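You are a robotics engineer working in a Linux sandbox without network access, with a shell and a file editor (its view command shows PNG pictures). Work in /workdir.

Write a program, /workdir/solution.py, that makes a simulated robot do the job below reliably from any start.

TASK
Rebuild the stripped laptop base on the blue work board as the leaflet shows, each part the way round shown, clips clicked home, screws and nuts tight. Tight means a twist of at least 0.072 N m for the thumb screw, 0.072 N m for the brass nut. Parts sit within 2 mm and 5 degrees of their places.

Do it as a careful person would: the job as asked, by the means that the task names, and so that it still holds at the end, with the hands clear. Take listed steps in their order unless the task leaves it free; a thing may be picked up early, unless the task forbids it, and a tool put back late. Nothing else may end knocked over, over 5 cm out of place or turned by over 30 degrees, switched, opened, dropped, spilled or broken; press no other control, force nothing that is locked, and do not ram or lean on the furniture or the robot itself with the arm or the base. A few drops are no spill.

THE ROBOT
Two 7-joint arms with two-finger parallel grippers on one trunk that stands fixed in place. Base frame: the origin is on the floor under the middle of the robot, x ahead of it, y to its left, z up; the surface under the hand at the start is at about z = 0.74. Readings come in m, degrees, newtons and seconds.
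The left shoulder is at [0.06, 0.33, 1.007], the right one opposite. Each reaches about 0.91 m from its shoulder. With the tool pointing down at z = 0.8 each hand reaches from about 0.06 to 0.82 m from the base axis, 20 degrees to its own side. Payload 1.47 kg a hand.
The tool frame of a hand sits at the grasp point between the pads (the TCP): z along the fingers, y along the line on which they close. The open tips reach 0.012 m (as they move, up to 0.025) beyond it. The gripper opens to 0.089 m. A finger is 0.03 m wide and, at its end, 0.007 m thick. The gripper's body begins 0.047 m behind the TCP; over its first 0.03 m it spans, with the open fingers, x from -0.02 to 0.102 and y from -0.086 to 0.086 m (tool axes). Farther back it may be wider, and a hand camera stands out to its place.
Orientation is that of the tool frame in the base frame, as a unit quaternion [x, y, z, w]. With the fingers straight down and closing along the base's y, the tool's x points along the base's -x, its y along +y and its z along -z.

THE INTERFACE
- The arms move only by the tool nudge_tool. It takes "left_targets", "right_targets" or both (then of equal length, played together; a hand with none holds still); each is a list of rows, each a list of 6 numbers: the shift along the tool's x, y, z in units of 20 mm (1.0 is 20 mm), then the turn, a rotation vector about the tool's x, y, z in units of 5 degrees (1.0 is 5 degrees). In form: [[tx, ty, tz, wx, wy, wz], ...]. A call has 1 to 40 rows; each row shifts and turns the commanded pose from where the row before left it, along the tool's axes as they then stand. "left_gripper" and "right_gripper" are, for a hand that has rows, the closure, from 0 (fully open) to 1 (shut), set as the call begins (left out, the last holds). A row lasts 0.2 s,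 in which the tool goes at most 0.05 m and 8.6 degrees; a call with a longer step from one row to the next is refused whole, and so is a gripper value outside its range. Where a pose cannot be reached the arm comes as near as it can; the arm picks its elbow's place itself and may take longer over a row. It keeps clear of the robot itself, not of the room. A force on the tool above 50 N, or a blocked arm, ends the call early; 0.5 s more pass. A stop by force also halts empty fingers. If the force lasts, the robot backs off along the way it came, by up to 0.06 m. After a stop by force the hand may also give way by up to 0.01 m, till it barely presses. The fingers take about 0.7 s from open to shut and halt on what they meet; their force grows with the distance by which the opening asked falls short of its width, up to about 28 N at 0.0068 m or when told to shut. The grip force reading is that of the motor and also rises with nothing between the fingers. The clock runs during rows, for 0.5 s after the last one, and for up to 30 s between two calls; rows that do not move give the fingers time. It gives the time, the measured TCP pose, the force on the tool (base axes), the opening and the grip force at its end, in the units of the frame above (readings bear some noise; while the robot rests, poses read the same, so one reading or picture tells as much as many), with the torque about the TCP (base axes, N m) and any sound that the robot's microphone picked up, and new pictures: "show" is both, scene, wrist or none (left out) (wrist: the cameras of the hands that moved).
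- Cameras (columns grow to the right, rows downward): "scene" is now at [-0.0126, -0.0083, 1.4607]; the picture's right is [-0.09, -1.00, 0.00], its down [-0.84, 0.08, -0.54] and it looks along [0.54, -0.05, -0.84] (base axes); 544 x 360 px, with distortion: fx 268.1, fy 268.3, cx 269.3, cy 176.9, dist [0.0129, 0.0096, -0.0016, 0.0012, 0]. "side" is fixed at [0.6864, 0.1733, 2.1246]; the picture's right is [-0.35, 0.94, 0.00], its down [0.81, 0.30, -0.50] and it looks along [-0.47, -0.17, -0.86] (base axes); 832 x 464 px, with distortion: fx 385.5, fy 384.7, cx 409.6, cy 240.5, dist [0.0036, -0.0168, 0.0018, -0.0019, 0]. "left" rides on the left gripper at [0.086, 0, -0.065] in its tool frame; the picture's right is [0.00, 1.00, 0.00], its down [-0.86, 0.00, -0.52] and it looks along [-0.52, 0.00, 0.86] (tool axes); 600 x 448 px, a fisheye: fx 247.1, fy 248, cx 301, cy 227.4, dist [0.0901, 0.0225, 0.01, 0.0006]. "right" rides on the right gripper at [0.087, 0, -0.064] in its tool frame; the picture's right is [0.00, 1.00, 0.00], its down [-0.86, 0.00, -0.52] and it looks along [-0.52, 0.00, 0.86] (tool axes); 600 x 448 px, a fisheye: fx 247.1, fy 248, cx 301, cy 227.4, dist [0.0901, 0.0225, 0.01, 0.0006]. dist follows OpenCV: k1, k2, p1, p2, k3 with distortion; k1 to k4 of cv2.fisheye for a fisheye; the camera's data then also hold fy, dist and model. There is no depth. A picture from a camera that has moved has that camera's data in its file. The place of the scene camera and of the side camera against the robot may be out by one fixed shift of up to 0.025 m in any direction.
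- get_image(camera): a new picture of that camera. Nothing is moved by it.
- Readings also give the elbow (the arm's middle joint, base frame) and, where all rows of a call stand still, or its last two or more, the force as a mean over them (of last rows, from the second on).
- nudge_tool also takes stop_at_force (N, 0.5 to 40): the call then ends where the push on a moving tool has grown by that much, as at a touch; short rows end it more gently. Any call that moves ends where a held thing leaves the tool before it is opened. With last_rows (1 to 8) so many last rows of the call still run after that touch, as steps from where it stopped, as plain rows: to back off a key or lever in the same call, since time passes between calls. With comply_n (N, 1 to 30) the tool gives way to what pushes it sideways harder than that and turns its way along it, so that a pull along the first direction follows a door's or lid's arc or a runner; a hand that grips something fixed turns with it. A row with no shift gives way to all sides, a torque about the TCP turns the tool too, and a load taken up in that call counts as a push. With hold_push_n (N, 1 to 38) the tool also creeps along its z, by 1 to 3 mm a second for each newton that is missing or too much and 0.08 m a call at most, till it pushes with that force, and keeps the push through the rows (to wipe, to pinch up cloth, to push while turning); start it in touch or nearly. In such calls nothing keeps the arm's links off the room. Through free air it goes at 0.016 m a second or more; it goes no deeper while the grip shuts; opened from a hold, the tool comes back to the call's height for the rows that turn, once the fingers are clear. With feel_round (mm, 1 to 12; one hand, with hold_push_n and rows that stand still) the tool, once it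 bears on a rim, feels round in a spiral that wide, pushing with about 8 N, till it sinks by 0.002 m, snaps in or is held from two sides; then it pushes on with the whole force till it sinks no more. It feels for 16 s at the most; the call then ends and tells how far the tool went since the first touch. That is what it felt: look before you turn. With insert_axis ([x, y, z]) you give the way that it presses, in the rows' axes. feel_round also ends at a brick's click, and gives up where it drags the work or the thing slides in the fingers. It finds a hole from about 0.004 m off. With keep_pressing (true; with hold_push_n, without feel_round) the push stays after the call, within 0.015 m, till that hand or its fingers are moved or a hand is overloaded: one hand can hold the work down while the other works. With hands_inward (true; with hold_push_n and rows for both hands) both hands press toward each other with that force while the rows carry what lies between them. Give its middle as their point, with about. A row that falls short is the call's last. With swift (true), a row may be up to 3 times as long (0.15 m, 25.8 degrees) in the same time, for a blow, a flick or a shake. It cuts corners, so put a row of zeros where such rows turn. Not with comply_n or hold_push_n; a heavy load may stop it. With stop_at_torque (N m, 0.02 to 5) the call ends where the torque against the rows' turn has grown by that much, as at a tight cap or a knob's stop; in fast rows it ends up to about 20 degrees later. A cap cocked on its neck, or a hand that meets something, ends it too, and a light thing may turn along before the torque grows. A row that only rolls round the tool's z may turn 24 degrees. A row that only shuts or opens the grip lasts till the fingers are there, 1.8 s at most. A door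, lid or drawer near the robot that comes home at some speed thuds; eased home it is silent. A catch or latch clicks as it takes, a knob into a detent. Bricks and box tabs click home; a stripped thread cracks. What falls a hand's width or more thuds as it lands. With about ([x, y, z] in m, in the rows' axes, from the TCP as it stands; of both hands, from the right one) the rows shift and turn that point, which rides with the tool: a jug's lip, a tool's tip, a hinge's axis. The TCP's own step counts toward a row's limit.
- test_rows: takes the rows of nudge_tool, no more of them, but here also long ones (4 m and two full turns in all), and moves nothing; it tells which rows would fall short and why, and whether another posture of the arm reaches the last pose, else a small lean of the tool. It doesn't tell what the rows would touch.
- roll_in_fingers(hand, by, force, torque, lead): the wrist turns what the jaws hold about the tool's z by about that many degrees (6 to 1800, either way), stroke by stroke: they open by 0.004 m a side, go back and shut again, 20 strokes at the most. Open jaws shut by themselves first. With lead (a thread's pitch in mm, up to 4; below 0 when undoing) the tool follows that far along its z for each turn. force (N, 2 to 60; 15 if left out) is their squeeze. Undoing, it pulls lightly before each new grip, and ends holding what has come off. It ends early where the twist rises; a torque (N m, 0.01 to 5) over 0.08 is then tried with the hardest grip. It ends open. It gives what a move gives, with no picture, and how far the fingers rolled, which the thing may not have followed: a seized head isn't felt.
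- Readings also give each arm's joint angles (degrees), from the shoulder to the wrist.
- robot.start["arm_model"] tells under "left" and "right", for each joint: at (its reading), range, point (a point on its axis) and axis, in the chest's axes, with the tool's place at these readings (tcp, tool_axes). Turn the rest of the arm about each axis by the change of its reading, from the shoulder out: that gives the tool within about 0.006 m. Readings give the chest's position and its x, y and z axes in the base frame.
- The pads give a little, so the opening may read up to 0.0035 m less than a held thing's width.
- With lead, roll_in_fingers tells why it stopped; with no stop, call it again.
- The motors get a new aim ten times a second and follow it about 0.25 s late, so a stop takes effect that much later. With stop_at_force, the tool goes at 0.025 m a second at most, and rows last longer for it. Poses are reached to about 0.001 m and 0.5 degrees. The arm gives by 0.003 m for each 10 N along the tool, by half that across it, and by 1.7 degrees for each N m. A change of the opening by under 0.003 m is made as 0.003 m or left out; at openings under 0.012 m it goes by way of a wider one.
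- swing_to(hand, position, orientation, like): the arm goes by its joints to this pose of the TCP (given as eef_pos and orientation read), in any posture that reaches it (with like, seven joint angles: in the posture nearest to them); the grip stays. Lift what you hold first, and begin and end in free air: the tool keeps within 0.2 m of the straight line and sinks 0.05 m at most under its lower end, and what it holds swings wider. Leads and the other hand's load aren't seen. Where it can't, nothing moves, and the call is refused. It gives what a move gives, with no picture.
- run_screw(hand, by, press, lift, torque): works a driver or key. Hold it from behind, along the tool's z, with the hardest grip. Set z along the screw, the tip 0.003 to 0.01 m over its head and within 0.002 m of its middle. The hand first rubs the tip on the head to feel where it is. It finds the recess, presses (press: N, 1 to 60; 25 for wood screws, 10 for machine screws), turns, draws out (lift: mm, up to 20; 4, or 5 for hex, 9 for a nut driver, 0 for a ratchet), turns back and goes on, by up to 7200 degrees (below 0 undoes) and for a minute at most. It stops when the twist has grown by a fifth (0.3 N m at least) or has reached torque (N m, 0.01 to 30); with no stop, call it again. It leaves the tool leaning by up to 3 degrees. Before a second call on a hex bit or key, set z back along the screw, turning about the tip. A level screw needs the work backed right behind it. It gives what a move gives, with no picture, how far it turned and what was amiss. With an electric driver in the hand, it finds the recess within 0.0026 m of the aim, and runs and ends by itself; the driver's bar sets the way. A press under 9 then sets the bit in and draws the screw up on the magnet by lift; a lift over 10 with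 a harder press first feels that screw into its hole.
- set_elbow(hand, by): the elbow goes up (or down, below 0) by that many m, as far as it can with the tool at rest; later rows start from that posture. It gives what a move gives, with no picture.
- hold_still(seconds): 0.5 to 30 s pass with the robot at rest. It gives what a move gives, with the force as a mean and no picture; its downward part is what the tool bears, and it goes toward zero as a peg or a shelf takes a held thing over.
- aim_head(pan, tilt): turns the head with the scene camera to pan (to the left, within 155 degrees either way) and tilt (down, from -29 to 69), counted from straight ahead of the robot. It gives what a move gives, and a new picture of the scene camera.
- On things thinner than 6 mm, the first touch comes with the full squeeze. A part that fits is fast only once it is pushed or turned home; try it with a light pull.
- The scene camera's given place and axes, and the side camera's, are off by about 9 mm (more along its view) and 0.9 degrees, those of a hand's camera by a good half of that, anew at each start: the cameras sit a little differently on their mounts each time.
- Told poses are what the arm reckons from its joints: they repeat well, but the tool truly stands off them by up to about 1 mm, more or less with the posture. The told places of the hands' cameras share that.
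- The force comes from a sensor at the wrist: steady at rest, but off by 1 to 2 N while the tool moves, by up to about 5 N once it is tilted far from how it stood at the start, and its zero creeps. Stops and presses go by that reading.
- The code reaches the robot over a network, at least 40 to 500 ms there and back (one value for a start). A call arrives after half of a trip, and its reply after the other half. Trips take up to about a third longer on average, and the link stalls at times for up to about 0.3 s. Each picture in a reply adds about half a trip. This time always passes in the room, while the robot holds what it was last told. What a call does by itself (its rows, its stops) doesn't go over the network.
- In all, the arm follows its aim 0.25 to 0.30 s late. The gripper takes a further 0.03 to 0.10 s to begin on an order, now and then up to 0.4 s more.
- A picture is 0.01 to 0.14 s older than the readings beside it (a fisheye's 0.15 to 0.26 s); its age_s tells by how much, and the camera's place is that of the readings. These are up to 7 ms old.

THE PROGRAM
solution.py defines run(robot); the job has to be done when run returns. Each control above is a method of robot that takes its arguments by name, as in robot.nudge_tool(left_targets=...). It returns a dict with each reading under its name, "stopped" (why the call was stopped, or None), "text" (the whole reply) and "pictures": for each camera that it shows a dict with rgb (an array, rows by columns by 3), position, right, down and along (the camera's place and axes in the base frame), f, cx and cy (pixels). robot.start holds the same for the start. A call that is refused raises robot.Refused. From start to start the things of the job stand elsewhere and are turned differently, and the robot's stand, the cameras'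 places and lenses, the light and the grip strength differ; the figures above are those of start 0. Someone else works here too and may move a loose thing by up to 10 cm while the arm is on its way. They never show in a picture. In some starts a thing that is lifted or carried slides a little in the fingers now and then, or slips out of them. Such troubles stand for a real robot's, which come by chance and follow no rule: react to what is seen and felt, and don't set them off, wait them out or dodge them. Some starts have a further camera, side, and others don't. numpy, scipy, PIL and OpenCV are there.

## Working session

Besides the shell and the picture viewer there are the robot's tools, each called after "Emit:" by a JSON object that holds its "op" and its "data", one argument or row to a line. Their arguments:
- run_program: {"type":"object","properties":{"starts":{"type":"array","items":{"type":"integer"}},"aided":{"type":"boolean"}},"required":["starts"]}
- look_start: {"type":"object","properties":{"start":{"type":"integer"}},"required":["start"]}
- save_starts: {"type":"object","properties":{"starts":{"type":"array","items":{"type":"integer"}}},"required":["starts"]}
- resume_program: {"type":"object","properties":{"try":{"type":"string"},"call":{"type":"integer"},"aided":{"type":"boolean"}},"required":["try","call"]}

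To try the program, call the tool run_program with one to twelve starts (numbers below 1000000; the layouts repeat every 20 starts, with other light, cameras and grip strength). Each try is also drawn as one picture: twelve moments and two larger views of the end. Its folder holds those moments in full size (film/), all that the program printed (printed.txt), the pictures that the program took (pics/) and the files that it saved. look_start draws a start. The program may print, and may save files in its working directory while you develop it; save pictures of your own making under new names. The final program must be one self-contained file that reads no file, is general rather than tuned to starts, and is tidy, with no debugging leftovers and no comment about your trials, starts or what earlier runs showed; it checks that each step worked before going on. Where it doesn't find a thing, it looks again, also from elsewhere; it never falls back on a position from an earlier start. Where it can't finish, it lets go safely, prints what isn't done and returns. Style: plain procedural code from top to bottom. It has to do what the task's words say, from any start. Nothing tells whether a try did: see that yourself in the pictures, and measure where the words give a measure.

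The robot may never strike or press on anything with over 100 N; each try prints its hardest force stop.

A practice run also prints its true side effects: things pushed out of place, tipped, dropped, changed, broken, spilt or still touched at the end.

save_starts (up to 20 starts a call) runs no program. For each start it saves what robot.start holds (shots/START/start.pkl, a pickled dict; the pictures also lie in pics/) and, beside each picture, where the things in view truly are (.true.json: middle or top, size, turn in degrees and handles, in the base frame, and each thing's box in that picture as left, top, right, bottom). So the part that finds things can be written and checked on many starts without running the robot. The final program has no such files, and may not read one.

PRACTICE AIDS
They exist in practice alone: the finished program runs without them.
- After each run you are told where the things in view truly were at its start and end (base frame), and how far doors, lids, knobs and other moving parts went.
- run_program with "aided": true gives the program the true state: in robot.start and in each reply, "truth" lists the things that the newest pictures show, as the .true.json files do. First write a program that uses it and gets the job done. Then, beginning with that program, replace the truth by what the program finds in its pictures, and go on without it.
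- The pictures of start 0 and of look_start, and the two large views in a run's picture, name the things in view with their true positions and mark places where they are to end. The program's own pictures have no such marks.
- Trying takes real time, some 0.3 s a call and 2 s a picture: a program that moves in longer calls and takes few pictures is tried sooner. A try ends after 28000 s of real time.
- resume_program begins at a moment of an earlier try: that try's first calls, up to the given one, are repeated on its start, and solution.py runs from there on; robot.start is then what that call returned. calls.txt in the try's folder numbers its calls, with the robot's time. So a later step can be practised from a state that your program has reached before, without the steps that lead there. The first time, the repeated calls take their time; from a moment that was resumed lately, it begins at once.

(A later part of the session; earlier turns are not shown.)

Emit:
{"op": "run_program", "data": {
  "starts": [120,122,123,124,125,128,129,132,133,134,135,136],
  "aided": true
}}

```text
start 120: the program ran to its end; ended at 624 s after 250 calls; force stops 1, the hardest at 50 N; side effects: none; picture: runs/016_start120/film.png
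truly, at the start (base frame, m): laptop speaker middle [0.382, 0.252, 0.754], turned -95.0 degrees; laptop speaker middle [0.452, 0.357, 0.754], turned -94.0 degrees; red port card middle [0.425, 0.125, 0.76], turned -90.0 degrees; orange switch card middle [0.418, 0.265, 0.76], turned -90.0 degrees; laptop mainboard middle [0.558, -0.37, 0.77], turned -90.0 degrees; socket processor middle [0.335, -0.152, 0.757], turned -90.0 degrees; laptop heat sink middle [0.41, -0.315, 0.761], turned -90.0 degrees; laptop fan middle [0.351, -0.508, 0.753], turned 88.0 degrees; power jack middle [0.312, 0.243, 0.754], turned -163.0 degrees; small drive middle [0.51, 0.135, 0.752], turned -90.0 degrees; thumb screw middle [0.487, 0.357, 0.754], turned 87.0 degrees; thumb screw middle [0.281, 0.273, 0.746], turned -34.0 degrees; brass nut middle [0.485, -0.466, 0.753], turned -30.0 degrees; brass nut middle [0.314, -0.292, 0.753], turned -47.0 degrees; laptop memory middle [0.335, 0.038, 0.758], turned -90.0 degrees; laptop memory middle [0.335, -0.064, 0.758], turned -90.0 degrees
truly, at the end (base frame, m): laptop speaker middle [0.382, 0.252, 0.754], turned -94.0 degrees; laptop speaker middle [0.452, 0.357, 0.754], turned -94.0 degrees; red port card middle [0.425, 0.125, 0.76], turned -90.0 degrees; orange switch card middle [0.418, 0.265, 0.76], turned -90.0 degrees; laptop mainboard middle [0.472, -0.139, 0.766], turned -90.0 degrees; socket processor middle [0.335, -0.152, 0.757], turned -90.0 degrees; laptop heat sink middle [0.41, -0.315, 0.761], turned -90.0 degrees; laptop fan middle [0.351, -0.508, 0.753], turned 88.0 degrees; power jack middle [0.312, 0.243, 0.754], turned -163.0 degrees; small drive middle [0.51, 0.135, 0.752], turned -90.0 degrees; thumb screw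 middle [0.488, 0.359, 0.754], turned 38.0 degrees; thumb screw middle [0.425, -0.058, 0.767], turned 1.0 degrees; brass nut middle [0.485, -0.466, 0.753], turned -30.0 degrees; brass nut middle [0.314, -0.292, 0.753], turned -47.0 degrees; laptop memory middle [0.335, 0.038, 0.758], turned -90.0 degrees; laptop memory middle [0.335, -0.064, 0.758], turned -90.0 degrees
Traceback (most recent call last):
  File "solution.py", line 2531, in run
    note("STEP", i, STEPS[i][0]); ok = do_step(STEPS[i]); save_state(i)
                                       ~~~~~~~^^^^^^^^^^
  File "solution.py", line 2443, in do_step
    return _do_step(step)
  File "solution.py", line 2368, in do_step
    if hand and secure(thing, step, hand):
                ~~~~~~^^^^^^^^^^^^^^^^^^^
  File "solution.py", line 2310, in secure
    return tighten(step, hand) or tighten(step, hand)
           ~~~~~~~^^^^^^^^^^^^
  File "solution.py", line 2502, in tighten
    return _tighten(step, hand)
  File "solution.py", line 2295, in tighten
    measure_by_rolling(hand, point, height)
    ~~~~~~~~~~~~~~~~~~^^^^^^^^^^^^^^^^^^^^^
  File "solution.py", line 2498, in measure_by_rolling
    let_go_of_head(hand)
    ~~~~~~~~~~~~~~^^^^^^
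  File "solution.py", line 2300, in let_go_of_head
    set_gap(hand, 16.5)
    ~~~~~~~^^^^^^^^^^^^
  File "solution.py", line 703, in set_gap
    return stay(hand, 1, **{f"{hand}_gripper": closure(gap)})
  File "solution.py", line 699, in stay
    return play({hand: [aim_of(hand)] * (rows + 1)}, **options)
  File "solution.py", line 655, in play
    reply = ask("nudge_tool", **options)
  File "solution.py", line 2392, in ask
    if time.time() - DEV["t0"] > LIMIT: note("TIME LIMIT"); raise TimeoutError("dev time limit")
                                                            ^^^^^^^^^^^^^^^^^^^^^^^^^^^^^^^^^^^^
TimeoutError: dev time limit

start 122: the program ran to its end; ended at 792 s after 375 calls; force stops 0; side effects: none; picture: runs/016_start122/film.png
truly, at the start (base frame, m): laptop speaker middle [0.632, 0.429, 0.748], turned -1.0 degrees; laptop speaker middle [0.412, 0.364, 0.754], turned 158.0 degrees; red port card middle [0.525, 0.175, 0.76], turned -90.0 degrees; orange switch card middle [0.518, 0.315, 0.76], turned -90.0 degrees; laptop mainboard middle [0.658, -0.32, 0.77], turned -90.0 degrees; socket processor middle [0.435, -0.102, 0.757], turned -90.0 degrees; laptop heat sink middle [0.51, -0.265, 0.761], turned -90.0 degrees; laptop fan middle [0.42, -0.397, 0.753], turned -52.0 degrees; power jack middle [0.423, 0.209, 0.754], turned -61.0 degrees; small drive middle [0.61, 0.185, 0.752], turned -90.0 degrees; thumb screw middle [0.575, 0.375, 0.754], turned -13.0 degrees; thumb screw middle [0.532, 0.358, 0.754], turned 153.0 degrees; brass nut middle [0.468, -0.459, 0.753], turned 0.0 degrees; brass nut middle [0.413, -0.204, 0.753], turned -87.0 degrees; laptop memory middle [0.435, 0.088, 0.758], turned -90.0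 degrees; laptop memory middle [0.435, -0.014, 0.758], turned -90.0 degrees
truly, at the end (base frame, m): laptop speaker middle [0.501, -0.13, 0.757], turned -90.0 degrees; laptop speaker middle [0.499, 0.07, 0.757], turned 90.0 degrees; red port card middle [0.564, 0.105, 0.76], turned -90.0 degrees; orange switch card middle [0.625, 0.055, 0.76], turned -90.0 degrees; laptop mainboard middle [0.658, -0.32, 0.77], turned -90.0 degrees; socket processor middle [0.435, -0.102, 0.757], turned -90.0 degrees; laptop heat sink middle [0.51, -0.265, 0.761], turned -90.0 degrees; laptop fan middle [0.653, -0.133, 0.756], turned -90.0 degrees; power jack middle [0.626, 0.109, 0.758], turned -89.0 degrees; small drive middle [0.568, 0.05, 0.757], turned -90.0 degrees; thumb screw middle [0.576, 0.376, 0.754], turned 77.0 degrees; thumb screw middle [0.533, 0.359, 0.754], turned 63.0 degrees; brass nut middle [0.468, -0.459, 0.753], turned 0.0 degrees; laptop memory middle [0.435, 0.088, 0.758], turned -90.0 degrees; laptop memory middle [0.435, -0.014, 0.758], turned -90.0 degrees; radio card middle [0.435, -0.168, 0.757], turned -90.0 degrees

start 123: the program ran to its end; ended at 342 s after 133 calls; force stops 0; side effects: none; picture: runs/016_start123/film.png
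truly, at the start (base frame, m): laptop speaker middle [0.629, 0.496, 0.754], turned 82.0 degrees; laptop speaker middle [0.564, 0.511, 0.754], turned -122.0 degrees; red port card middle [0.525, 0.325, 0.76], turned -90.0 degrees; orange switch card middle [0.518, 0.465, 0.76], turned -90.0 degrees; laptop mainboard middle [0.658, -0.17, 0.77], turned -90.0 degrees; socket processor middle [0.435, 0.048, 0.757], turned -90.0 degrees; laptop heat sink middle [0.44, -0.098, 0.753], turned -83.0 degrees; laptop fan middle [0.452, -0.328, 0.752], turned -173.0 degrees; power jack middle [0.455, 0.354, 0.754], turned -26.0 degrees; small drive middle [0.61, 0.335, 0.752], turned -90.0 degrees; thumb screw middle [0.46, 0.542, 0.754], turned -95.0 degrees; thumb screw middle [0.437, 0.472, 0.754], turned -30.0 degrees; brass nut middle [0.392, -0.202, 0.753], turned -45.0 degrees; brass nut middle [0.54, -0.317, 0.753], turned 150.0 degrees; laptop memory middle [0.435, 0.238, 0.758], turned -90.0 degrees; laptop memory middle [0.435, 0.136, 0.758], turned -90.0 degrees
truly, at the end (base frame, m): laptop speaker middle [0.629, 0.496, 0.754], turned 82.0 degrees; laptop speaker middle [0.564, 0.511, 0.754], turned -122.0 degrees; red port card middle [0.525, 0.325, 0.76], turned -90.0 degrees; orange switch card middle [0.518, 0.465, 0.76], turned -90.0 degrees; laptop mainboard middle [0.572, 0.062, 0.766], turned -90.0 degrees; socket processor middle [0.435, 0.048, 0.757], turned -90.0 degrees; laptop heat sink middle [0.44, -0.098, 0.753], turned -83.0 degrees; laptop fan middle [0.453, -0.329, 0.751], turned -174.0 degrees; power jack middle [0.455, 0.354, 0.754], turned -26.0 degrees; small drive middle [0.61, 0.335, 0.752], turned -90.0 degrees; thumb screw middle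 [0.461, 0.54, 0.754], turned -68.0 degrees; thumb screw middle [0.618, 0.054, 0.762], turned 105.0 degrees; brass nut middle [0.392, -0.202, 0.753], turned -45.0 degrees; laptop memory middle [0.435, 0.238, 0.758], turned -90.0 degrees; laptop memory middle [0.435, 0.136, 0.758], turned -90.0 degrees; radio card middle [0.435, -0.018, 0.757], turned -90.0 degrees

start 124: the program ran to its end; ended at 868 s after 398 calls; force stops 0; side effects: none; picture: runs/016_start124/film.png
truly, at the start (base frame, m): laptop speaker middle [0.254, 0.327, 0.754], turned 42.0 degrees; laptop speaker middle [0.266, 0.414, 0.754], turned -129.0 degrees; red port card middle [0.375, 0.275, 0.76], turned -90.0 degrees; orange switch card middle [0.368, 0.415, 0.76], turned -90.0 degrees; laptop mainboard middle [0.508, -0.22, 0.77], turned -90.0 degrees; socket processor middle [0.285, -0.002, 0.757], turned -90.0 degrees; laptop heat sink middle [0.334, -0.176, 0.761], turned -82.0 degrees; laptop fan middle [0.306, -0.351, 0.753], turned 27.0 degrees; power jack middle [0.223, 0.189, 0.748], turned -170.0 degrees; small drive middle [0.46, 0.285, 0.752], turned -90.0 degrees; thumb screw middle [0.408, 0.479, 0.754], turned -18.0 degrees; thumb screw middle [0.338, 0.359, 0.754], turned -57.0 degrees; brass nut middle [0.434, -0.359, 0.753], turned 80.0 degrees; brass nut middle [0.25, -0.07, 0.753], turned 111.0 degrees; laptop memory middle [0.285, 0.188, 0.758], turned -90.0 degrees; laptop memory middle [0.285, 0.086, 0.758], turned -90.0 degrees
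truly, at the end (base frame, m): laptop speaker middle [0.387, -0.26, 0.754], turned -2.0 degrees; laptop speaker middle [0.35, 0.169, 0.757], turned 90.0 degrees; red port card middle [0.415, 0.204, 0.76], turned -90.0 degrees; orange switch card middle [0.475, 0.155, 0.76], turned -90.0 degrees; laptop mainboard middle [0.508, -0.22, 0.77], turned -90.0 degrees; socket processor middle [0.285, -0.002, 0.757], turned -90.0 degrees; laptop heat sink middle [0.334, -0.175, 0.761], turned -82.0 degrees; laptop fan middle [0.306, -0.351, 0.753], turned 27.0 degrees; power jack middle [0.476, 0.209, 0.758], turned -90.0 degrees; small drive middle [0.418, 0.15, 0.757], turned -90.0 degrees; thumb screw middle [0.409, 0.48, 0.754], turned 42.0 degrees; thumb screw middle [0.34, 0.359, 0.754], turned -18.0 degrees; brass nut middle [0.434, -0.359, 0.753], turned 80.0 degrees; brass nut middle [0.25, -0.07, 0.753], turned 111.0 degrees; laptop memory middle [0.285, 0.188, 0.758], turned -90.0 degrees; laptop memory middle [0.285, 0.086, 0.758], turned -90.0 degrees
Traceback (most recent call last):
  File "solution.py", line 2531, in run
    note("STEP", i, STEPS[i][0]); ok = do_step(STEPS[i]); save_state(i)
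                                       ~~~~~~~^^^^^^^^^^
  File "solution.py", line 2443, in do_step
    return _do_step(step)
  File "solution.py", line 2368, in do_step
    if hand and secure(thing, step, hand):
                ~~~~~~^^^^^^^^^^^^^^^^^^^
  File "solution.py", line 2307, in secure
    if not (fast and name in THREADED or inspect(thing, step, hand) and seated(thing, step)):
                                         ~~~~~~~^^^^^^^^^^^^^^^^^^^
  File "solution.py", line 2182, in inspect
    views.append(look_at(hand, thing))
                 ~~~~~~~^^^^^^^^^^^^^
  File "solution.py", line 1817, in look_at
    return account_for([look(hand)], thing)[0]
                        ~~~~^^^^^^
  File "solution.py", line 2401, in look
    view = _look(camera)
  File "solution.py", line 800, in look
    return make_view(camera, ask("get_image", camera=camera)["pictures"][camera])
                             ~~~^^^^^^^^^^^^^^^^^^^^^^^^^^^^
  File "solution.py", line 2392, in ask
    if time.time() - DEV["t0"] > LIMIT: note("TIME LIMIT"); raise TimeoutError("dev time limit")
                                                            ^^^^^^^^^^^^^^^^^^^^^^^^^^^^^^^^^^^^
TimeoutError: dev time limit

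start 125: the program ran to its end; ended at 5 s after 2 calls; force stops 0; side effects: none; picture: runs/016_start125/film.png
truly, at the start (base frame, m): laptop speaker middle [0.501, 0.512, 0.754], turned 149.0 degrees; laptop speaker middle [0.575, 0.468, 0.754], turned 75.0 degrees; red port card middle [0.475, 0.275, 0.76], turned -90.0 degrees; orange switch card middle [0.468, 0.415, 0.76], turned -90.0 degrees; laptop mainboard middle [0.608, -0.22, 0.77], turned -90.0 degrees; socket processor middle [0.385, -0.002, 0.757], turned -90.0 degrees; laptop heat sink middle [0.381, -0.164, 0.753], turned -176.0 degrees; laptop fan middle [0.486, -0.177, 0.753], turned 138.0 degrees; power jack middle [0.324, 0.327, 0.747], turned 67.0 degrees; small drive middle [0.56, 0.285, 0.752], turned -90.0 degrees; thumb screw middle [0.395, 0.434, 0.754], turned 36.0 degrees; thumb screw middle [0.556, 0.405, 0.754], turned -40.0 degrees; brass nut middle [0.39, -0.321, 0.753], turned 7.0 degrees; brass nut middle [0.501, -0.365, 0.753], turned -102.0 degrees; laptop memory middle [0.385, 0.188, 0.758], turned -90.0 degrees; laptop memory middle [0.385, 0.086, 0.758], turned -90.0 degrees
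truly, at the end (base frame, m): laptop speaker middle [0.501, 0.512, 0.754], turned 149.0 degrees; laptop speaker middle [0.575, 0.468, 0.754], turned 75.0 degrees; red port card middle [0.475, 0.275, 0.76], turned -90.0 degrees; orange switch card middle [0.468, 0.415, 0.76], turned -90.0 degrees; laptop mainboard middle [0.608, -0.22, 0.77], turned -90.0 degrees; socket processor middle [0.385, -0.002, 0.757], turned -90.0 degrees; laptop heat sink middle [0.381, -0.164, 0.753], turned -176.0 degrees; laptop fan middle [0.486, -0.177, 0.753], turned 138.0 degrees; power jack middle [0.324, 0.327, 0.747], turned 67.0 degrees; small drive middle [0.56, 0.285, 0.752], turned -90.0 degrees; thumb screw middle [0.395, 0.434, 0.754], turned 36.0 degrees; thumb screw middle [0.556, 0.405, 0.754], turned -40.0 degrees; brass nut middle [0.39, -0.321, 0.753], turned 7.0 degrees; brass nut middle [0.501, -0.365, 0.753], turned -102.0 degrees; laptop memory middle [0.385, 0.188, 0.758], turned -90.0 degrees; laptop memory middle [0.385, 0.086, 0.758], turned -90.0 degrees
Traceback (most recent call last):
  File "solution.py", line 2529, in run
    if isinstance(i, str): exec(i); continue
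                           ~~~~^^^
  File "<string>", line 1, in <module>
  File "solution.py", line 2475, in pinch_trials
    thing = next_part(step, iter(()))
  File "solution.py", line 2465, in next_part
    return _next_part(step, leads)
  File "solution.py", line 2338, in next_part
    return min(loose(), key=lambda thing: math.dist(thing["pose"][:2, 3], seat_of(step)[:2, 3]) + 1000 * (thing["misses"] // 3), default=None)
  File "solution.py", line 2338, in <lambda>
    return min(loose(), key=lambda thing: math.dist(thing["pose"][:2, 3], seat_of(step)[:2, 3]) + 1000 * (thing["misses"] // 3), default=None)
                                                                          ~~~~~~~^^^^^^
  File "solution.py", line 1330, in seat_of
    return host_of(step)["pose"] @ shift(*step[2])
           ~~~~~~~^^^^^^
  File "solution.py", line 1326, in host_of
    return next(thing for thing in built() if thing["name"] == step[1])
StopIteration

start 128: the program ran to its end; ended at 830 s after 413 calls; force stops 0; side effects: none; picture: runs/016_start128/film.png
truly, at the start (base frame, m): laptop speaker middle [0.57, 0.504, 0.754], turned 88.0 degrees; laptop speaker middle [0.33, 0.292, 0.752], turned 55.0 degrees; red port card middle [0.475, 0.275, 0.76], turned -90.0 degrees; orange switch card middle [0.468, 0.415, 0.76], turned -90.0 degrees; laptop mainboard middle [0.608, -0.22, 0.77], turned -90.0 degrees; socket processor middle [0.385, -0.002, 0.757], turned -90.0 degrees; laptop heat sink middle [0.344, -0.377, 0.75], turned 17.0 degrees; laptop fan middle [0.466, -0.258, 0.753], turned 14.0 degrees; power jack middle [0.33, 0.45, 0.746], turned -164.0 degrees; small drive middle [0.56, 0.285, 0.752], turned -90.0 degrees; thumb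 screw middle [0.425, 0.44, 0.754], turned 15.0 degrees; thumb screw middle [0.426, 0.242, 0.754], turned -86.0 degrees; brass nut middle [0.327, -0.153, 0.745], turned -114.0 degrees; brass nut middle [0.365, -0.121, 0.753], turned -65.0 degrees; laptop memory middle [0.385, 0.188, 0.758], turned -90.0 degrees; laptop memory middle [0.385, 0.086, 0.758], turned -90.0 degrees
truly, at the end (base frame, m): laptop speaker middle [0.57, 0.504, 0.754], turned 88.0 degrees; laptop speaker middle [0.329, 0.292, 0.752], turned 55.0 degrees; red port card middle [0.475, 0.275, 0.76], turned -90.0 degrees; orange switch card middle [0.468, 0.415, 0.76], turned -90.0 degrees; laptop mainboard middle [0.522, 0.013, 0.766], turned -90.0 degrees; socket processor middle [0.532, -0.021, 0.764], turned -90.0 degrees; laptop heat sink middle [0.575, -0.03, 0.763], turned -90.0 degrees; laptop fan middle [0.467, -0.258, 0.753], turned 14.0 degrees; power jack middle [0.576, 0.209, 0.758], turned -89.0 degrees; small drive middle [0.56, 0.285, 0.752], turned -90.0 degrees; thumb screw middle [0.425, 0.44, 0.754], turned 15.0 degrees; thumb screw middle [0.426, 0.242, 0.754], turned -86.0 degrees; brass nut middle [0.327, -0.153, 0.745], turned -114.0 degrees; brass nut middle [0.365, -0.121, 0.753], turned -65.0 degrees; laptop memory middle [0.546, 0.051, 0.764], turned -90.0 degrees; laptop memory middle [0.376, -0.306, 0.75], turned -74.0 degrees
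Traceback (most recent call last):
  File "solution.py", line 2531, in run
    note("STEP", i, STEPS[i][0]); ok = do_step(STEPS[i]); save_state(i)
                                       ~~~~~~~^^^^^^^^^^
  File "solution.py", line 2443, in do_step
    return _do_step(step)
  File "solution.py", line 2367, in do_step
    hand = plan and (plan["hand"] if in_seat(thing, step) else move_part(thing, step, plan))
                                                               ~~~~~~~~~^^^^^^^^^^^^^^^^^^^
  File "solution.py", line 2346, in move_part
    if not take(thing, plan):
           ~~~~^^^^^^^^^^^^^
  File "solution.py", line 1962, in take
    if lower_round(thing, plan):
       ~~~~~~~~~~~^^^^^^^^^^^^^
  File "solution.py", line 1937, in lower_round
    short = advance(plan["hand"], plan["tool"] @ shift(0, 0, beyond), 4, 4) - beyond
            ~~~~~~~^^^^^^^^^^^^^^^^^^^^^^^^^^^^^^^^^^^^^^^^^^^^^^^^^^^^^^^^
  File "solution.py", line 708, in advance
    move({hand: [pose]}, stride=stride, stop_at_force=force)
    ~~~~^^^^^^^^^^^^^^^^^^^^^^^^^^^^^^^^^^^^^^^^^^^^^^^^^^^^
  File "solution.py", line 692, in move
    reply = play({hand: mine[first:first + 41] for hand, mine in poses.items()}, **options)
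  File "solution.py", line 655, in play
    reply = ask("nudge_tool", **options)
  File "solution.py", line 2392, in ask
    if time.time() - DEV["t0"] > LIMIT: note("TIME LIMIT"); raise TimeoutError("dev time limit")
                                                            ^^^^^^^^^^^^^^^^^^^^^^^^^^^^^^^^^^^^
TimeoutError: dev time limit

start 129: the program ran to its end; ended at 541 s after 272 calls; force stops 0; side effects: none; picture: runs/016_start129/film.png
truly, at the start (base frame, m): laptop speaker middle [0.485, 0.415, 0.753], turned -15.0 degrees; laptop speaker middle [0.393, 0.208, 0.754], turned -172.0 degrees; red port card middle [0.475, 0.175, 0.76], turned -90.0 degrees; orange switch card middle [0.468, 0.315, 0.76], turned -90.0 degrees; laptop mainboard middle [0.608, -0.32, 0.77], turned -90.0 degrees; socket processor middle [0.385, -0.102, 0.757], turned -90.0 degrees; laptop heat sink middle [0.46, -0.265, 0.761], turned -90.0 degrees; laptop fan middle [0.471, -0.375, 0.753], turned -144.0 degrees; power jack middle [0.317, 0.339, 0.747], turned -60.0 degrees; small drive middle [0.56, 0.185, 0.752], turned -90.0 degrees; thumb screw middle [0.386, 0.324, 0.754], turned -84.0 degrees; thumb screw middle [0.371, 0.247, 0.754], turned 100.0 degrees; brass nut middle [0.404, -0.444, 0.753], turned -178.0 degrees; brass nut middle [0.328, -0.426, 0.746], turned -66.0 degrees; laptop memory middle [0.385, 0.088, 0.758], turned -90.0 degrees; laptop memory middle [0.385, -0.014, 0.758], turned -90.0 degrees
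truly, at the end (base frame, m): laptop speaker middle [0.485, 0.415, 0.753], turned -15.0 degrees; laptop speaker middle [0.393, 0.208, 0.754], turned -172.0 degrees; red port card middle [0.475, 0.175, 0.76], turned -90.0 degrees; orange switch card middle [0.468, 0.315, 0.76], turned -90.0 degrees; laptop mainboard middle [0.521, -0.088, 0.766], turned -90.0 degrees; socket processor middle [0.531, -0.121, 0.764], turned -90.0 degrees; laptop heat sink middle [0.574, -0.13, 0.763], turned -90.0 degrees; laptop fan middle [0.471, -0.375, 0.753], turned -144.0 degrees; power jack middle [0.575, 0.109, 0.758], turned -89.0 degrees; small drive middle [0.56, 0.185, 0.752], turned -90.0 degrees; thumb screw middle [0.387, 0.323, 0.754], turned -57.0 degrees; thumb screw middle [0.475, -0.007, 0.764], turned -176.0 degrees; brass nut middle [0.531, -0.094, 0.777], turned 115.0 degrees; brass nut middle [0.531, -0.15, 0.777], turned 156.0 degrees; laptop memory middle [0.385, 0.088, 0.758], turned -90.0 degrees; laptop memory middle [0.385, -0.014, 0.758], turned -90.0 degrees

start 132: the program ran to its end; ended at 756 s after 435 calls; force stops 0; side effects: lt board is still touched; picture: runs/016_start132/film.png
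truly, at the start (base frame, m): laptop speaker middle [0.546, 0.492, 0.754], turned 19.0 degrees; laptop speaker middle [0.414, 0.502, 0.754], turned -7.0 degrees; red port card middle [0.475, 0.275, 0.76], turned -90.0 degrees; orange switch card middle [0.468, 0.415, 0.76], turned -90.0 degrees; laptop mainboard middle [0.608, -0.22, 0.77], turned -90.0 degrees; socket processor middle [0.385, -0.002, 0.757], turned -90.0 degrees; laptop heat sink middle [0.46, -0.165, 0.761], turned -90.0 degrees; laptop fan middle [0.335, -0.216, 0.752], turned -124.0 degrees; power jack middle [0.582, 0.434, 0.754], turned -27.0 degrees; small drive middle [0.56, 0.285, 0.752], turned -90.0 degrees; thumb screw middle [0.354, 0.435, 0.754], turned -84.0 degrees; thumb screw middle [0.358, 0.283, 0.754], turned 19.0 degrees; brass nut middle [0.321, 0.028, 0.745], turned -69.0 degrees; brass nut middle [0.46, -0.307, 0.753], turned 120.0 degrees; laptop memory middle [0.385, 0.188, 0.758], turned -90.0 degrees; laptop memory middle [0.385, 0.086, 0.758], turned -90.0 degrees
truly, at the end (base frame, m): laptop speaker middle [0.546, 0.492, 0.754], turned 19.0 degrees; laptop speaker middle [0.414, 0.502, 0.754], turned -7.0 degrees; red port card middle [0.475, 0.275, 0.76], turned -90.0 degrees; orange switch card middle [0.468, 0.415, 0.76], turned -90.0 degrees; laptop mainboard middle [0.522, 0.012, 0.766], turned -90.0 degrees; socket processor middle [0.532, -0.022, 0.764], turned -90.0 degrees; laptop heat sink middle [0.574, -0.031, 0.763], turned -90.0 degrees; laptop fan middle [0.334, -0.216, 0.752], turned -124.0 degrees; power jack middle [0.582, 0.434, 0.754], turned -27.0 degrees; small drive middle [0.56, 0.285, 0.752], turned -90.0 degrees; thumb screw middle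 [0.354, 0.435, 0.754], turned -84.0 degrees; thumb screw middle [0.358, 0.283, 0.754], turned 19.0 degrees; brass nut middle [0.532, 0.006, 0.777], turned -158.0 degrees; brass nut middle [0.532, -0.05, 0.777], turned 54.0 degrees; laptop memory middle [0.385, 0.188, 0.758], turned -90.0 degrees; laptop memory middle [0.385, 0.086, 0.758], turned -90.0 degrees
Traceback (most recent call last):
  File "solution.py", line 2531, in run
    note("STEP", i, STEPS[i][0]); ok = do_step(STEPS[i]); save_state(i)
                                       ~~~~~~~^^^^^^^^^^
  File "solution.py", line 2443, in do_step
    return _do_step(step)
  File "solution.py", line 2367, in do_step
    hand = plan and (plan["hand"] if in_seat(thing, step) else move_part(thing, step, plan))
                                                               ~~~~~~~~~^^^^^^^^^^^^^^^^^^^
  File "solution.py", line 2346, in move_part
    if not take(thing, plan):
           ~~~~^^^^^^^^^^^^^
  File "solution.py", line 1963, in take
    shut(thing, plan)
    ~~~~^^^^^^^^^^^^^
  File "solution.py", line 1953, in shut
    set_gap(hand, max(plan["width"] - squeeze, 0))
    ~~~~~~~^^^^^^^^^^^^^^^^^^^^^^^^^^^^^^^^^^^^^^^
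  File "solution.py", line 703, in set_gap
    return stay(hand, 1, **{f"{hand}_gripper": closure(gap)})
  File "solution.py", line 699, in stay
    return play({hand: [aim_of(hand)] * (rows + 1)}, **options)
  File "solution.py", line 655, in play
    reply = ask("nudge_tool", **options)
  File "solution.py", line 2392, in ask
    if time.time() - DEV["t0"] > LIMIT: note("TIME LIMIT"); raise TimeoutError("dev time limit")
                                                            ^^^^^^^^^^^^^^^^^^^^^^^^^^^^^^^^^^^^
TimeoutError: dev time limit

start 133: the program ran to its end; ended at 692 s after 382 calls; force stops 0; side effects: lt board is still touched; lt wlan is still touched; picture: runs/016_start133/film.png
truly, at the start (base frame, m): laptop speaker middle [0.387, 0.357, 0.754], turned 0.0 degrees; laptop speaker middle [0.311, 0.276, 0.754], turned -53.0 degrees; red port card middle [0.375, 0.125, 0.76], turned -90.0 degrees; orange switch card middle [0.368, 0.265, 0.76], turned -90.0 degrees; laptop mainboard middle [0.508, -0.37, 0.77], turned -90.0 degrees; socket processor middle [0.285, -0.152, 0.757], turned -90.0 degrees; laptop heat sink middle [0.36, -0.315, 0.761], turned -90.0 degrees; laptop fan middle [0.342, -0.525, 0.752], turned 162.0 degrees; power jack middle [0.48, 0.249, 0.754], turned -150.0 degrees; small drive middle [0.46, 0.135, 0.752], turned -90.0 degrees; thumb screw middle [0.247, -0.044, 0.754], turned -87.0 degrees; thumb screw middle [0.398, 0.196, 0.754], turned -108.0 degrees; brass nut middle [0.369, -0.399, 0.753], turned 177.0 degrees; brass nut middle [0.233, -0.417, 0.745], turned -124.0 degrees; laptop memory middle [0.285, 0.038, 0.758], turned -90.0 degrees; laptop memory middle [0.285, -0.064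, 0.758], turned -90.0 degrees
truly, at the end (base frame, m): laptop speaker middle [0.387, 0.357, 0.754], turned 0.0 degrees; laptop speaker middle [0.311, 0.276, 0.754], turned -53.0 degrees; red port card middle [0.375, 0.125, 0.76], turned -90.0 degrees; orange switch card middle [0.368, 0.265, 0.76], turned -90.0 degrees; laptop mainboard middle [0.423, -0.138, 0.766], turned -90.0 degrees; socket processor middle [0.281, -0.153, 0.757], turned -86.0 degrees; laptop heat sink middle [0.36, -0.315, 0.761], turned -90.0 degrees; laptop fan middle [0.342, -0.526, 0.752], turned 162.0 degrees; power jack middle [0.48, 0.249, 0.754], turned -150.0 degrees; small drive middle [0.46, 0.135, 0.752], turned -90.0 degrees; thumb screw middle [0.248, -0.045, 0.754], turned -60.0 degrees; thumb screw middle [0.399, 0.194, 0.754], turned -71.0 degrees; brass nut middle [0.369, -0.399, 0.753], turned 177.0 degrees; brass nut middle [0.233, -0.417, 0.745], turned -124.0 degrees; laptop memory middle [0.395, -0.1, 0.764], turned -90.0 degrees; laptop memory middle [0.447, -0.1, 0.764], turned -90.0 degrees
Traceback (most recent call last):
  File "solution.py", line 2531, in run
    note("STEP", i, STEPS[i][0]); ok = do_step(STEPS[i]); save_state(i)
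                                       ~~~~~~~^^^^^^^^^^
  File "solution.py", line 2443, in do_step
    return _do_step(step)
  File "solution.py", line 2367, in do_step
    hand = plan and (plan["hand"] if in_seat(thing, step) else move_part(thing, step, plan))
                                                               ~~~~~~~~~^^^^^^^^^^^^^^^^^^^
  File "solution.py", line 2346, in move_part
    if not take(thing, plan):
           ~~~~^^^^^^^^^^^^^
  File "solution.py", line 1963, in take
    shut(thing, plan)
    ~~~~^^^^^^^^^^^^^
  File "solution.py", line 1953, in shut
    set_gap(hand, max(plan["width"] - squeeze, 0))
    ~~~~~~~^^^^^^^^^^^^^^^^^^^^^^^^^^^^^^^^^^^^^^^
  File "solution.py", line 703, in set_gap
    return stay(hand, 1, **{f"{hand}_gripper": closure(gap)})
  File "solution.py", line 699, in stay
    return play({hand: [aim_of(hand)] * (rows + 1)}, **options)
  File "solution.py", line 655, in play
    reply = ask("nudge_tool", **options)
  File "solution.py", line 2392, in ask
    if time.time() - DEV["t0"] > LIMIT: note("TIME LIMIT"); raise TimeoutError("dev time limit")
                                                            ^^^^^^^^^^^^^^^^^^^^^^^^^^^^^^^^^^^^
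TimeoutError: dev time limit

start 134: the program ran to its end; ended at 681 s after 361 calls; force stops 0; side effects: none; picture: runs/016_start134/film.png
truly, at the start (base frame, m): laptop speaker middle [0.391, 0.41, 0.754], turned 38.0 degrees; laptop speaker middle [0.526, 0.313, 0.754], turned 73.0 degrees; red port card middle [0.475, 0.225, 0.76], turned -90.0 degrees; orange switch card middle [0.468, 0.365, 0.76], turned -90.0 degrees; laptop mainboard middle [0.608, -0.27, 0.77], turned -90.0 degrees; socket processor middle [0.385, -0.052, 0.757], turned -90.0 degrees; laptop heat sink middle [0.418, -0.211, 0.759], turned 62.0 degrees; laptop fan middle [0.458, -0.431, 0.751], turned -150.0 degrees; power jack middle [0.329, 0.319, 0.746], turned 99.0 degrees; small drive middle [0.56, 0.235, 0.752], turned -90.0 degrees; thumb screw middle [0.342, 0.083, 0.754], turned -90.0 degrees; thumb screw middle [0.532, 0.457, 0.754], turned -12.0 degrees; brass nut middle [0.329, -0.367, 0.745], turned -41.0 degrees; brass nut middle [0.416, -0.295, 0.753], turned 11.0 degrees; laptop memory middle [0.385, 0.138, 0.758], turned -90.0 degrees; laptop memory middle [0.385, 0.036, 0.758], turned -90.0 degrees
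truly, at the end (base frame, m): laptop speaker middle [0.391, 0.41, 0.754], turned 38.0 degrees; laptop speaker middle [0.526, 0.313, 0.754], turned 73.0 degrees; red port card middle [0.475, 0.225, 0.76], turned -90.0 degrees; orange switch card middle [0.468, 0.365, 0.76], turned -90.0 degrees; laptop mainboard middle [0.523, -0.038, 0.766], turned -90.0 degrees; socket processor middle [0.533, -0.072, 0.764], turned -90.0 degrees; laptop heat sink middle [0.575, -0.081, 0.763], turned -90.0 degrees; laptop fan middle [0.458, -0.431, 0.751], turned -150.0 degrees; power jack middle [0.329, 0.319, 0.746], turned 99.0 degrees; small drive middle [0.56, 0.235, 0.752], turned -90.0 degrees; thumb screw middle [0.476, 0.042, 0.764], turned -35.0 degrees; brass nut middle [0.329, -0.367, 0.745], turned -41.0 degrees; brass nut middle [0.533, -0.044, 0.777], turned 124.0 degrees; laptop memory middle [0.385, 0.138, 0.758], turned -90.0 degrees; laptop memory middle [0.385, 0.036, 0.758], turned -90.0 degrees; radio card middle [0.385, -0.118, 0.757], turned -90.0 degrees

start 135: the program ran to its end; ended at 844 s after 355 calls; force stops 0; side effects: lt cpu is still touched; picture: runs/016_start135/film.png
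truly, at the start (base frame, m): laptop speaker middle [0.44, 0.387, 0.754], turned 1.0 degrees; laptop speaker middle [0.373, 0.289, 0.748], turned 87.0 degrees; red port card middle [0.525, 0.225, 0.76], turned -90.0 degrees; orange switch card middle [0.518, 0.365, 0.76], turned -90.0 degrees; laptop mainboard middle [0.658, -0.27, 0.77], turned -90.0 degrees; socket processor middle [0.435, -0.052, 0.757], turned -90.0 degrees; laptop heat sink middle [0.484, -0.215, 0.761], turned -67.0 degrees; laptop fan middle [0.517, -0.349, 0.753], turned -40.0 degrees; power jack middle [0.641, 0.421, 0.754], turned 61.0 degrees; small drive middle [0.609, 0.248, 0.752], turned -13.0 degrees; thumb screw middle [0.613, 0.453, 0.754], turned -128.0 degrees; thumb screw middle [0.45, 0.439, 0.754], turned 136.0 degrees; brass nut middle [0.413, -0.298, 0.753], turned 100.0 degrees; brass nut middle [0.482, -0.419, 0.753], turned 75.0 degrees; laptop memory middle [0.435, 0.138, 0.758], turned -90.0 degrees; laptop memory middle [0.435, 0.036, 0.758], turned -90.0 degrees
truly, at the end (base frame, m): laptop speaker middle [0.5, -0.079, 0.757], turned -90.0 degrees; laptop speaker middle [0.501, 0.12, 0.757], turned -90.0 degrees; red port card middle [0.525, 0.225, 0.76], turned -90.0 degrees; orange switch card middle [0.518, 0.365, 0.76], turned -90.0 degrees; laptop mainboard middle [0.573, -0.038, 0.766], turned -90.0 degrees; socket processor middle [0.426, -0.369, 0.783], turned -176.0 degrees; laptop heat sink middle [0.485, -0.215, 0.761], turned -67.0 degrees; laptop fan middle [0.517, -0.349, 0.753], turned -39.0 degrees; power jack middle [0.641, 0.421, 0.754], turned 61.0 degrees; small drive middle [0.609, 0.248, 0.752], turned -13.0 degrees; thumb screw middle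 [0.612, 0.455, 0.754], turned 137.0 degrees; thumb screw middle [0.452, 0.44, 0.754], turned 47.0 degrees; brass nut middle [0.413, -0.298, 0.753], turned 101.0 degrees; brass nut middle [0.482, -0.419, 0.753], turned 75.0 degrees; laptop memory middle [0.435, 0.138, 0.758], turned -90.0 degrees; laptop memory middle [0.435, 0.036, 0.758], turned -90.0 degrees
Traceback (most recent call last):
  File "solution.py", line 2531, in run
    note("STEP", i, STEPS[i][0]); ok = do_step(STEPS[i]); save_state(i)
                                       ~~~~~~~^^^^^^^^^^
  File "solution.py", line 2443, in do_step
    return _do_step(step)
  File "solution.py", line 2367, in do_step
    hand = plan and (plan["hand"] if in_seat(thing, step) else move_part(thing, step, plan))
                                                               ~~~~~~~~~^^^^^^^^^^^^^^^^^^^
  File "solution.py", line 2351, in move_part
    lay_down(thing, plan, seat_of(step))
    ~~~~~~~~^^^^^^^^^^^^^^^^^^^^^^^^^^^^
  File "solution.py", line 2035, in lay_down
    move({hand: [shift(0, 0, -height - 0.5) @ aim_of(hand)]}, stride=3, stop_at_force=4)
    ~~~~^^^^^^^^^^^^^^^^^^^^^^^^^^^^^^^^^^^^^^^^^^^^^^^^^^^^^^^^^^^^^^^^^^^^^^^^^^^^^^^^
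  File "solution.py", line 692, in move
    reply = play({hand: mine[first:first + 41] for hand, mine in poses.items()}, **options)
  File "solution.py", line 655, in play
    reply = ask("nudge_tool", **options)
  File "solution.py", line 2392, in ask
    if time.time() - DEV["t0"] > LIMIT: note("TIME LIMIT"); raise TimeoutError("dev time limit")
                                                            ^^^^^^^^^^^^^^^^^^^^^^^^^^^^^^^^^^^^
TimeoutError: dev time limit

start 136: the program ran to its end; ended at 9 s after 2 calls; force stops 0; side effects: none; picture: runs/016_start136/film.png
truly, at the start (base frame, m): laptop speaker middle [0.561, 0.351, 0.754], turned -59.0 degrees; laptop speaker middle [0.392, 0.036, 0.754], turned -78.0 degrees; red port card middle [0.525, 0.125, 0.76], turned -90.0 degrees; orange switch card middle [0.518, 0.265, 0.76], turned -90.0 degrees; laptop mainboard middle [0.658, -0.37, 0.77], turned -90.0 degrees; socket processor middle [0.435, -0.152, 0.757], turned -90.0 degrees; laptop heat sink middle [0.51, -0.315, 0.761], turned -90.0 degrees; laptop fan middle [0.385, -0.323, 0.752], turned -54.0 degrees; power jack middle [0.426, 0.183, 0.754], turned 32.0 degrees; small drive middle [0.61, 0.135, 0.752], turned -90.0 degrees; thumb screw middle [0.481, 0.355, 0.754], turned -9.0 degrees; thumb screw middle [0.472, 0.097, 0.754], turned -9.0 degrees; brass nut middle [0.425, -0.428, 0.753], turned -68.0 degrees; brass nut middle [0.54, -0.403, 0.753], turned 64.0 degrees; laptop memory middle [0.435, 0.038, 0.758], turned -90.0 degrees; laptop memory middle [0.435, -0.064, 0.758], turned -90.0 degrees
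truly, at the end (base frame, m): laptop speaker middle [0.561, 0.351, 0.754], turned -59.0 degrees; laptop speaker middle [0.392, 0.036, 0.754], turned -78.0 degrees; red port card middle [0.525, 0.125, 0.76], turned -90.0 degrees; orange switch card middle [0.518, 0.265, 0.76], turned -90.0 degrees; laptop mainboard middle [0.658, -0.37, 0.77], turned -90.0 degrees; socket processor middle [0.435, -0.152, 0.757], turned -90.0 degrees; laptop heat sink middle [0.51, -0.315, 0.761], turned -90.0 degrees; laptop fan middle [0.385, -0.323, 0.752], turned -54.0 degrees; power jack middle [0.426, 0.183, 0.754], turned 32.0 degrees; small drive middle [0.61, 0.135, 0.752], turned -90.0 degrees; thumb screw middle [0.481, 0.355, 0.754], turned -9.0 degrees; thumb screw middle [0.472, 0.097, 0.754], turned -9.0 degrees; brass nut middle [0.425, -0.428, 0.753], turned -68.0 degrees; brass nut middle [0.54, -0.403, 0.753], turned 64.0 degrees; laptop memory middle [0.435, 0.038, 0.758], turned -90.0 degrees; laptop memory middle [0.435, -0.064, 0.758], turned -90.0 degrees
Traceback (most recent call last):
  File "solution.py", line 2529, in run
    if isinstance(i, str): exec(i); continue
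                           ~~~~^^^
  File "<string>", line 1, in <module>
  File "solution.py", line 2475, in pinch_trials
    thing = next_part(step, iter(()))
  File "solution.py", line 2465, in next_part
    return _next_part(step, leads)
  File "solution.py", line 2338, in next_part
    return min(loose(), key=lambda thing: math.dist(thing["pose"][:2, 3], seat_of(step)[:2, 3]) + 1000 * (thing["misses"] // 3), default=None)
  File "solution.py", line 2338, in <lambda>
    return min(loose(), key=lambda thing: math.dist(thing["pose"][:2, 3], seat_of(step)[:2, 3]) + 1000 * (thing["misses"] // 3), default=None)
                                                                          ~~~~~~~^^^^^^
  File "solution.py", line 1330, in seat_of
    return host_of(step)["pose"] @ shift(*step[2])
           ~~~~~~~^^^^^^
  File "solution.py", line 1326, in host_of
    return next(thing for thing in built() if thing["name"] == step[1])
StopIteration
```

```bash
cd /workdir/dev; for s in 120 122 123 124 128 129 132 133 134 135; do echo "== $s: $(grep -E 'STATE|FAILED|LOST|AGAIN|FAST|UNWIND' ../runs/016_start$s/log.txt | awk '{ if ($4=="STATE") printf "[%s %s] ",$5,$7; else printf "%s ",substr($4,1,2) }')"; done; grep -h -E "edge|TWIST|back|sweep|stroke| set |torque|twist" ../runs/016_start120/log.txt | sed -E 's/ +/ /g; s/\[ /[/g' | cut -c1-170 | head -70
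```

```text
== 120: [7 99] 
== 122: [stock 249] UN [1 444] [2 880] LO UN [0 1425] LO [3 1703] LO [4 1924] LO [5 2188] LO [6 2725] 
== 123: [7 109] [9 1534] 
== 124: LO [6 902] LO UN [5 1252] LO [4 1628] LO [3 2213] LO UN LO 
== 128: [6 331] [7 449] LO LO [10 1032] LO LO [11 1398] UN LO UN LO [14 2152] LO LO 
== 129: [6 376] [7 488] UN [8 800] [10 967] [11 1115] [12 1284] UN [13 1901] 
== 132: [7 94] [10 206] [11 334] UN UN UN [12 1028] [13 1222] LO UN AG 
== 133: [7 83] LO [14 316] LO UN AG [15 1085] LO [16 1733] LO UN 
== 134: [7 97] LO LO LO UN UN UN [8 995] LO [10 1350] LO [11 1603] LO [12 2797] 
== 135: [stock 285] [1 827] AG UN [2 1267] [7 1390] LO LO 
 77 p022 148.5 set None -1.57 [-0.2 0.3 0.2] [63.2 16.5 -26.2 131.6 13.1 34. 110.4]
 79 p022 156.5 stroke 49.32 [2.4 -0.29 3.83] 10.40 [0.4 0.5 1.5] [-0.05 0. -0.01]
 81 p022 159.1 sweep 9 40 133
 83 p022 164.9 set None -1.76 [-0.2 0.2 0.6] [58.4 16. -22.5 131.7 10.6 33.8 84.7]
 84 p022 167.3 back 134.07 [-0.3 0.1 -0.2] [-0.02 -0.04 0. ]
 85 p022 171.1 edge 92.51 [1.83 1.36 3.6 ] 2.70 [0.2 -0.6 6.7] [0.07 -0.04 0.01]
 91 p022 178.6 TWIST [0. 0. 0. 0.65 0. -0.04]
 95 p022 189.8 set stopped in row 10 (right hand): the force on the tool changed by as much as was asked; the commanded pose now lies on the row's line, as far along as t
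 97 p022 199.6 !! roll_in_fingers fingers rolled: 120.0 | strokes: 2
 98 p022 215.7 !! roll_in_fingers fingers rolled: 120.0 | strokes: 3
 102 p022 223.1 set None -2.07 [0.1 0. -0.3] [71.2 18.2 -34.3 131. 18. 35.2 87.2]
 104 p022 228.4 stroke 310.42 [1.4 1.21 3.33] 10.00 [-0.2 -0.1 -0.1] [0.01 -0.02 0. ]
 106 p022 230.9 sweep 9 40 133
 108 p022 241.6 set None -1.86 [-0.1 -0.1 1. ] [57.2 15.9 -21.4 131.7 10.4 33.8 85.2]
 109 p022 244.0 back 133.80 [-0.1 -0.2 -0.3] [0.04 0. 0. ]
 110 p022 247.8 edge 92.63 [-0.17 1.06 0.47] 12.40 [0. 0.7 -0.2] [0.05 0.01 0. ]
 111 p022 251.6 back 133.73 [-0.2 0.1 0. ] [-0.03 -0.03 -0.01]
 112 p022 255.3 edge 92.21 [0.86 1.78 3.65] 2.70 [-1.3 -0.1 6.7] [0.05 -0.01 0.02]
 118 p022 262.8 TWIST [-1. -1. -2. -2.02 -2. -1.79]
 122 p022 274.3 set stopped in row 11 (right hand): the force on the tool changed by as much as was asked; the commanded pose now lies on the row's line, as far along as 
 124 p022 283.5 !! roll_in_fingers fingers rolled: 120.0 | strokes: 2
 125 p022 299.7 !! roll_in_fingers fingers rolled: 120.0 | strokes: 3
 163 p033 374.8 set None -1.45 [-0.4 0. -0.4] [78.2 19.9 -41.2 130.8 22.4 36.2 85.2]
 165 p033 382.0 stroke 77.07 [1.69 0.54 3.75] 10.00 [-0.4 -0.1 1. ] [-0.03 -0.05 -0.01]
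 167 p033 384.7 sweep 9 40 133
 169 p033 389.6 set None -2.04 [-0.3 0. 0.2] [74.2 18.9 -38.1 131.2 20.2 35.2 77.7]
 170 p033 391.9 back 133.69 [-0.4 -0.1 -0.6] [0. -0.05 0. ]
 171 p033 393.0 edge -0.90 [0.83 1.84 3.56] 10.80 [-0.1 0.2 5. ] [0. 0.02 0. ]
 172 p033 395.1 back 133.83 [-0.6 0.2 5. ] [-0.02 0. 0. ]
 173 p033 398.8 edge 92.28 [1.08 1.2 3.26] 2.70 [-3.2 -1.5 13.4] [0.07 0.03 0.03]
 179 p033 406.7 TWIST [0. 0.09 3. 2.28 3. 1.79]
 183 p033 418.0 set stopped in row 8 (right hand): the force on the tool changed by as much as was asked; the commanded pose now lies on the row's line, as far along as t
 185 p033 427.2 !! roll_in_fingers stops so far: 1, the hardest at 50 N | fingers rolled: 120.0 | strokes: 2
 186 p033 443.5 !! roll_in_fingers stops so far: 1, the hardest at 50 N | fingers rolled: 120.0 | strokes: 3
 190 p033 450.8 set None -2.15 [-0.2 -0.3 -0.2] [71.8 18.2 -34.6 131.1 17.8 35.1 87.2]
 192 p033 457.9 stroke 49.95 [-0.31 -0.36 0.15] 12.00 [-0.7 -0.2 0.8] [-0.05 -0.04 0. ]
 194 p033 465.6 stroke 50.01 [-0.11 0.04 0.05] 12.40 [-0.2 0. -0.2] [0.01 -0.03 0. ]
 196 p033 471.4 stroke 309.86 [1.29 1.04 3.85] 9.20 [-0.1 0.2 3. ] [0. 0.01 -0.01]
 198 p033 473.9 sweep 9 40 133
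 200 p033 484.0 set None -1.64 [-0.3 0. 0.1] [57.8 16. -22. 131.5 10.3 34.4 85. ]
 201 p033 486.4 back 133.75 [-0.2 -0.1 -0.1] [0. -0.02 -0.01]
 202 p033 490.2 edge 92.24 [1.49 0.29 3.36] 2.70 [0.4 1. 5. ] [0.02 -0.06 0. ]
 208 p033 497.6 TWIST [0. 0. 1. 1.13 1. 0.49]
 212 p033 509.3 set stopped in row 10 (right hand): the force on the tool changed by as much as was asked; the commanded pose now lies on the row's line, as far along as 
 214 p033 518.8 !! roll_in_fingers stops so far: 1, the hardest at 50 N | fingers rolled: 120.0 | strokes: 2
 215 p033 534.9 !! roll_in_fingers stops so far: 1, the hardest at 50 N | fingers rolled: 120.0 | strokes: 3
 229 p038 557.5 set None -2.22 [-0.4 0.3 0. ] [68.8 17.5 -31.9 131.3 16.1 34.8 88.3]
 231 p038 565.1 stroke 49.81 [0.29 0.07 1.28] 10.40 [-0.2 0.9 3.3] [-0.01 -0.03 0. ]
 233 p038 567.6 sweep 9 40 133
 235 p038 573.3 set None -2.12 [-0.4 0.1 -0.2] [69.9 17.9 -34. 131.4 17.1 34.9 80.2]
 236 p038 575.6 back 134.08 [-0.3 -0.1 -0.3] [0.02 -0.05 -0.01]
 237 p038 579.6 edge 92.47 [1.02 0.71 3.37] 2.40 [-0.2 -0.1 5.5] [0.04 -0.01 0. ]
 243 p038 587.1 TWIST [0. -0.01 1. 1.13 2. 0.94]
 247 p038 598.5 set stopped in row 10 (right hand): the force on the tool changed by as much as was asked; the commanded pose now lies on the row's line, as far along as 
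 249 p038 607.7 !! roll_in_fingers stops so far: 1, the hardest at 50 N | fingers rolled: 120.0 | strokes: 2
 250 p038 623.5 !! roll_in_fingers stops so far: 1, the hardest at 50 N | fingers rolled: 120.0 | strokes: 3
```

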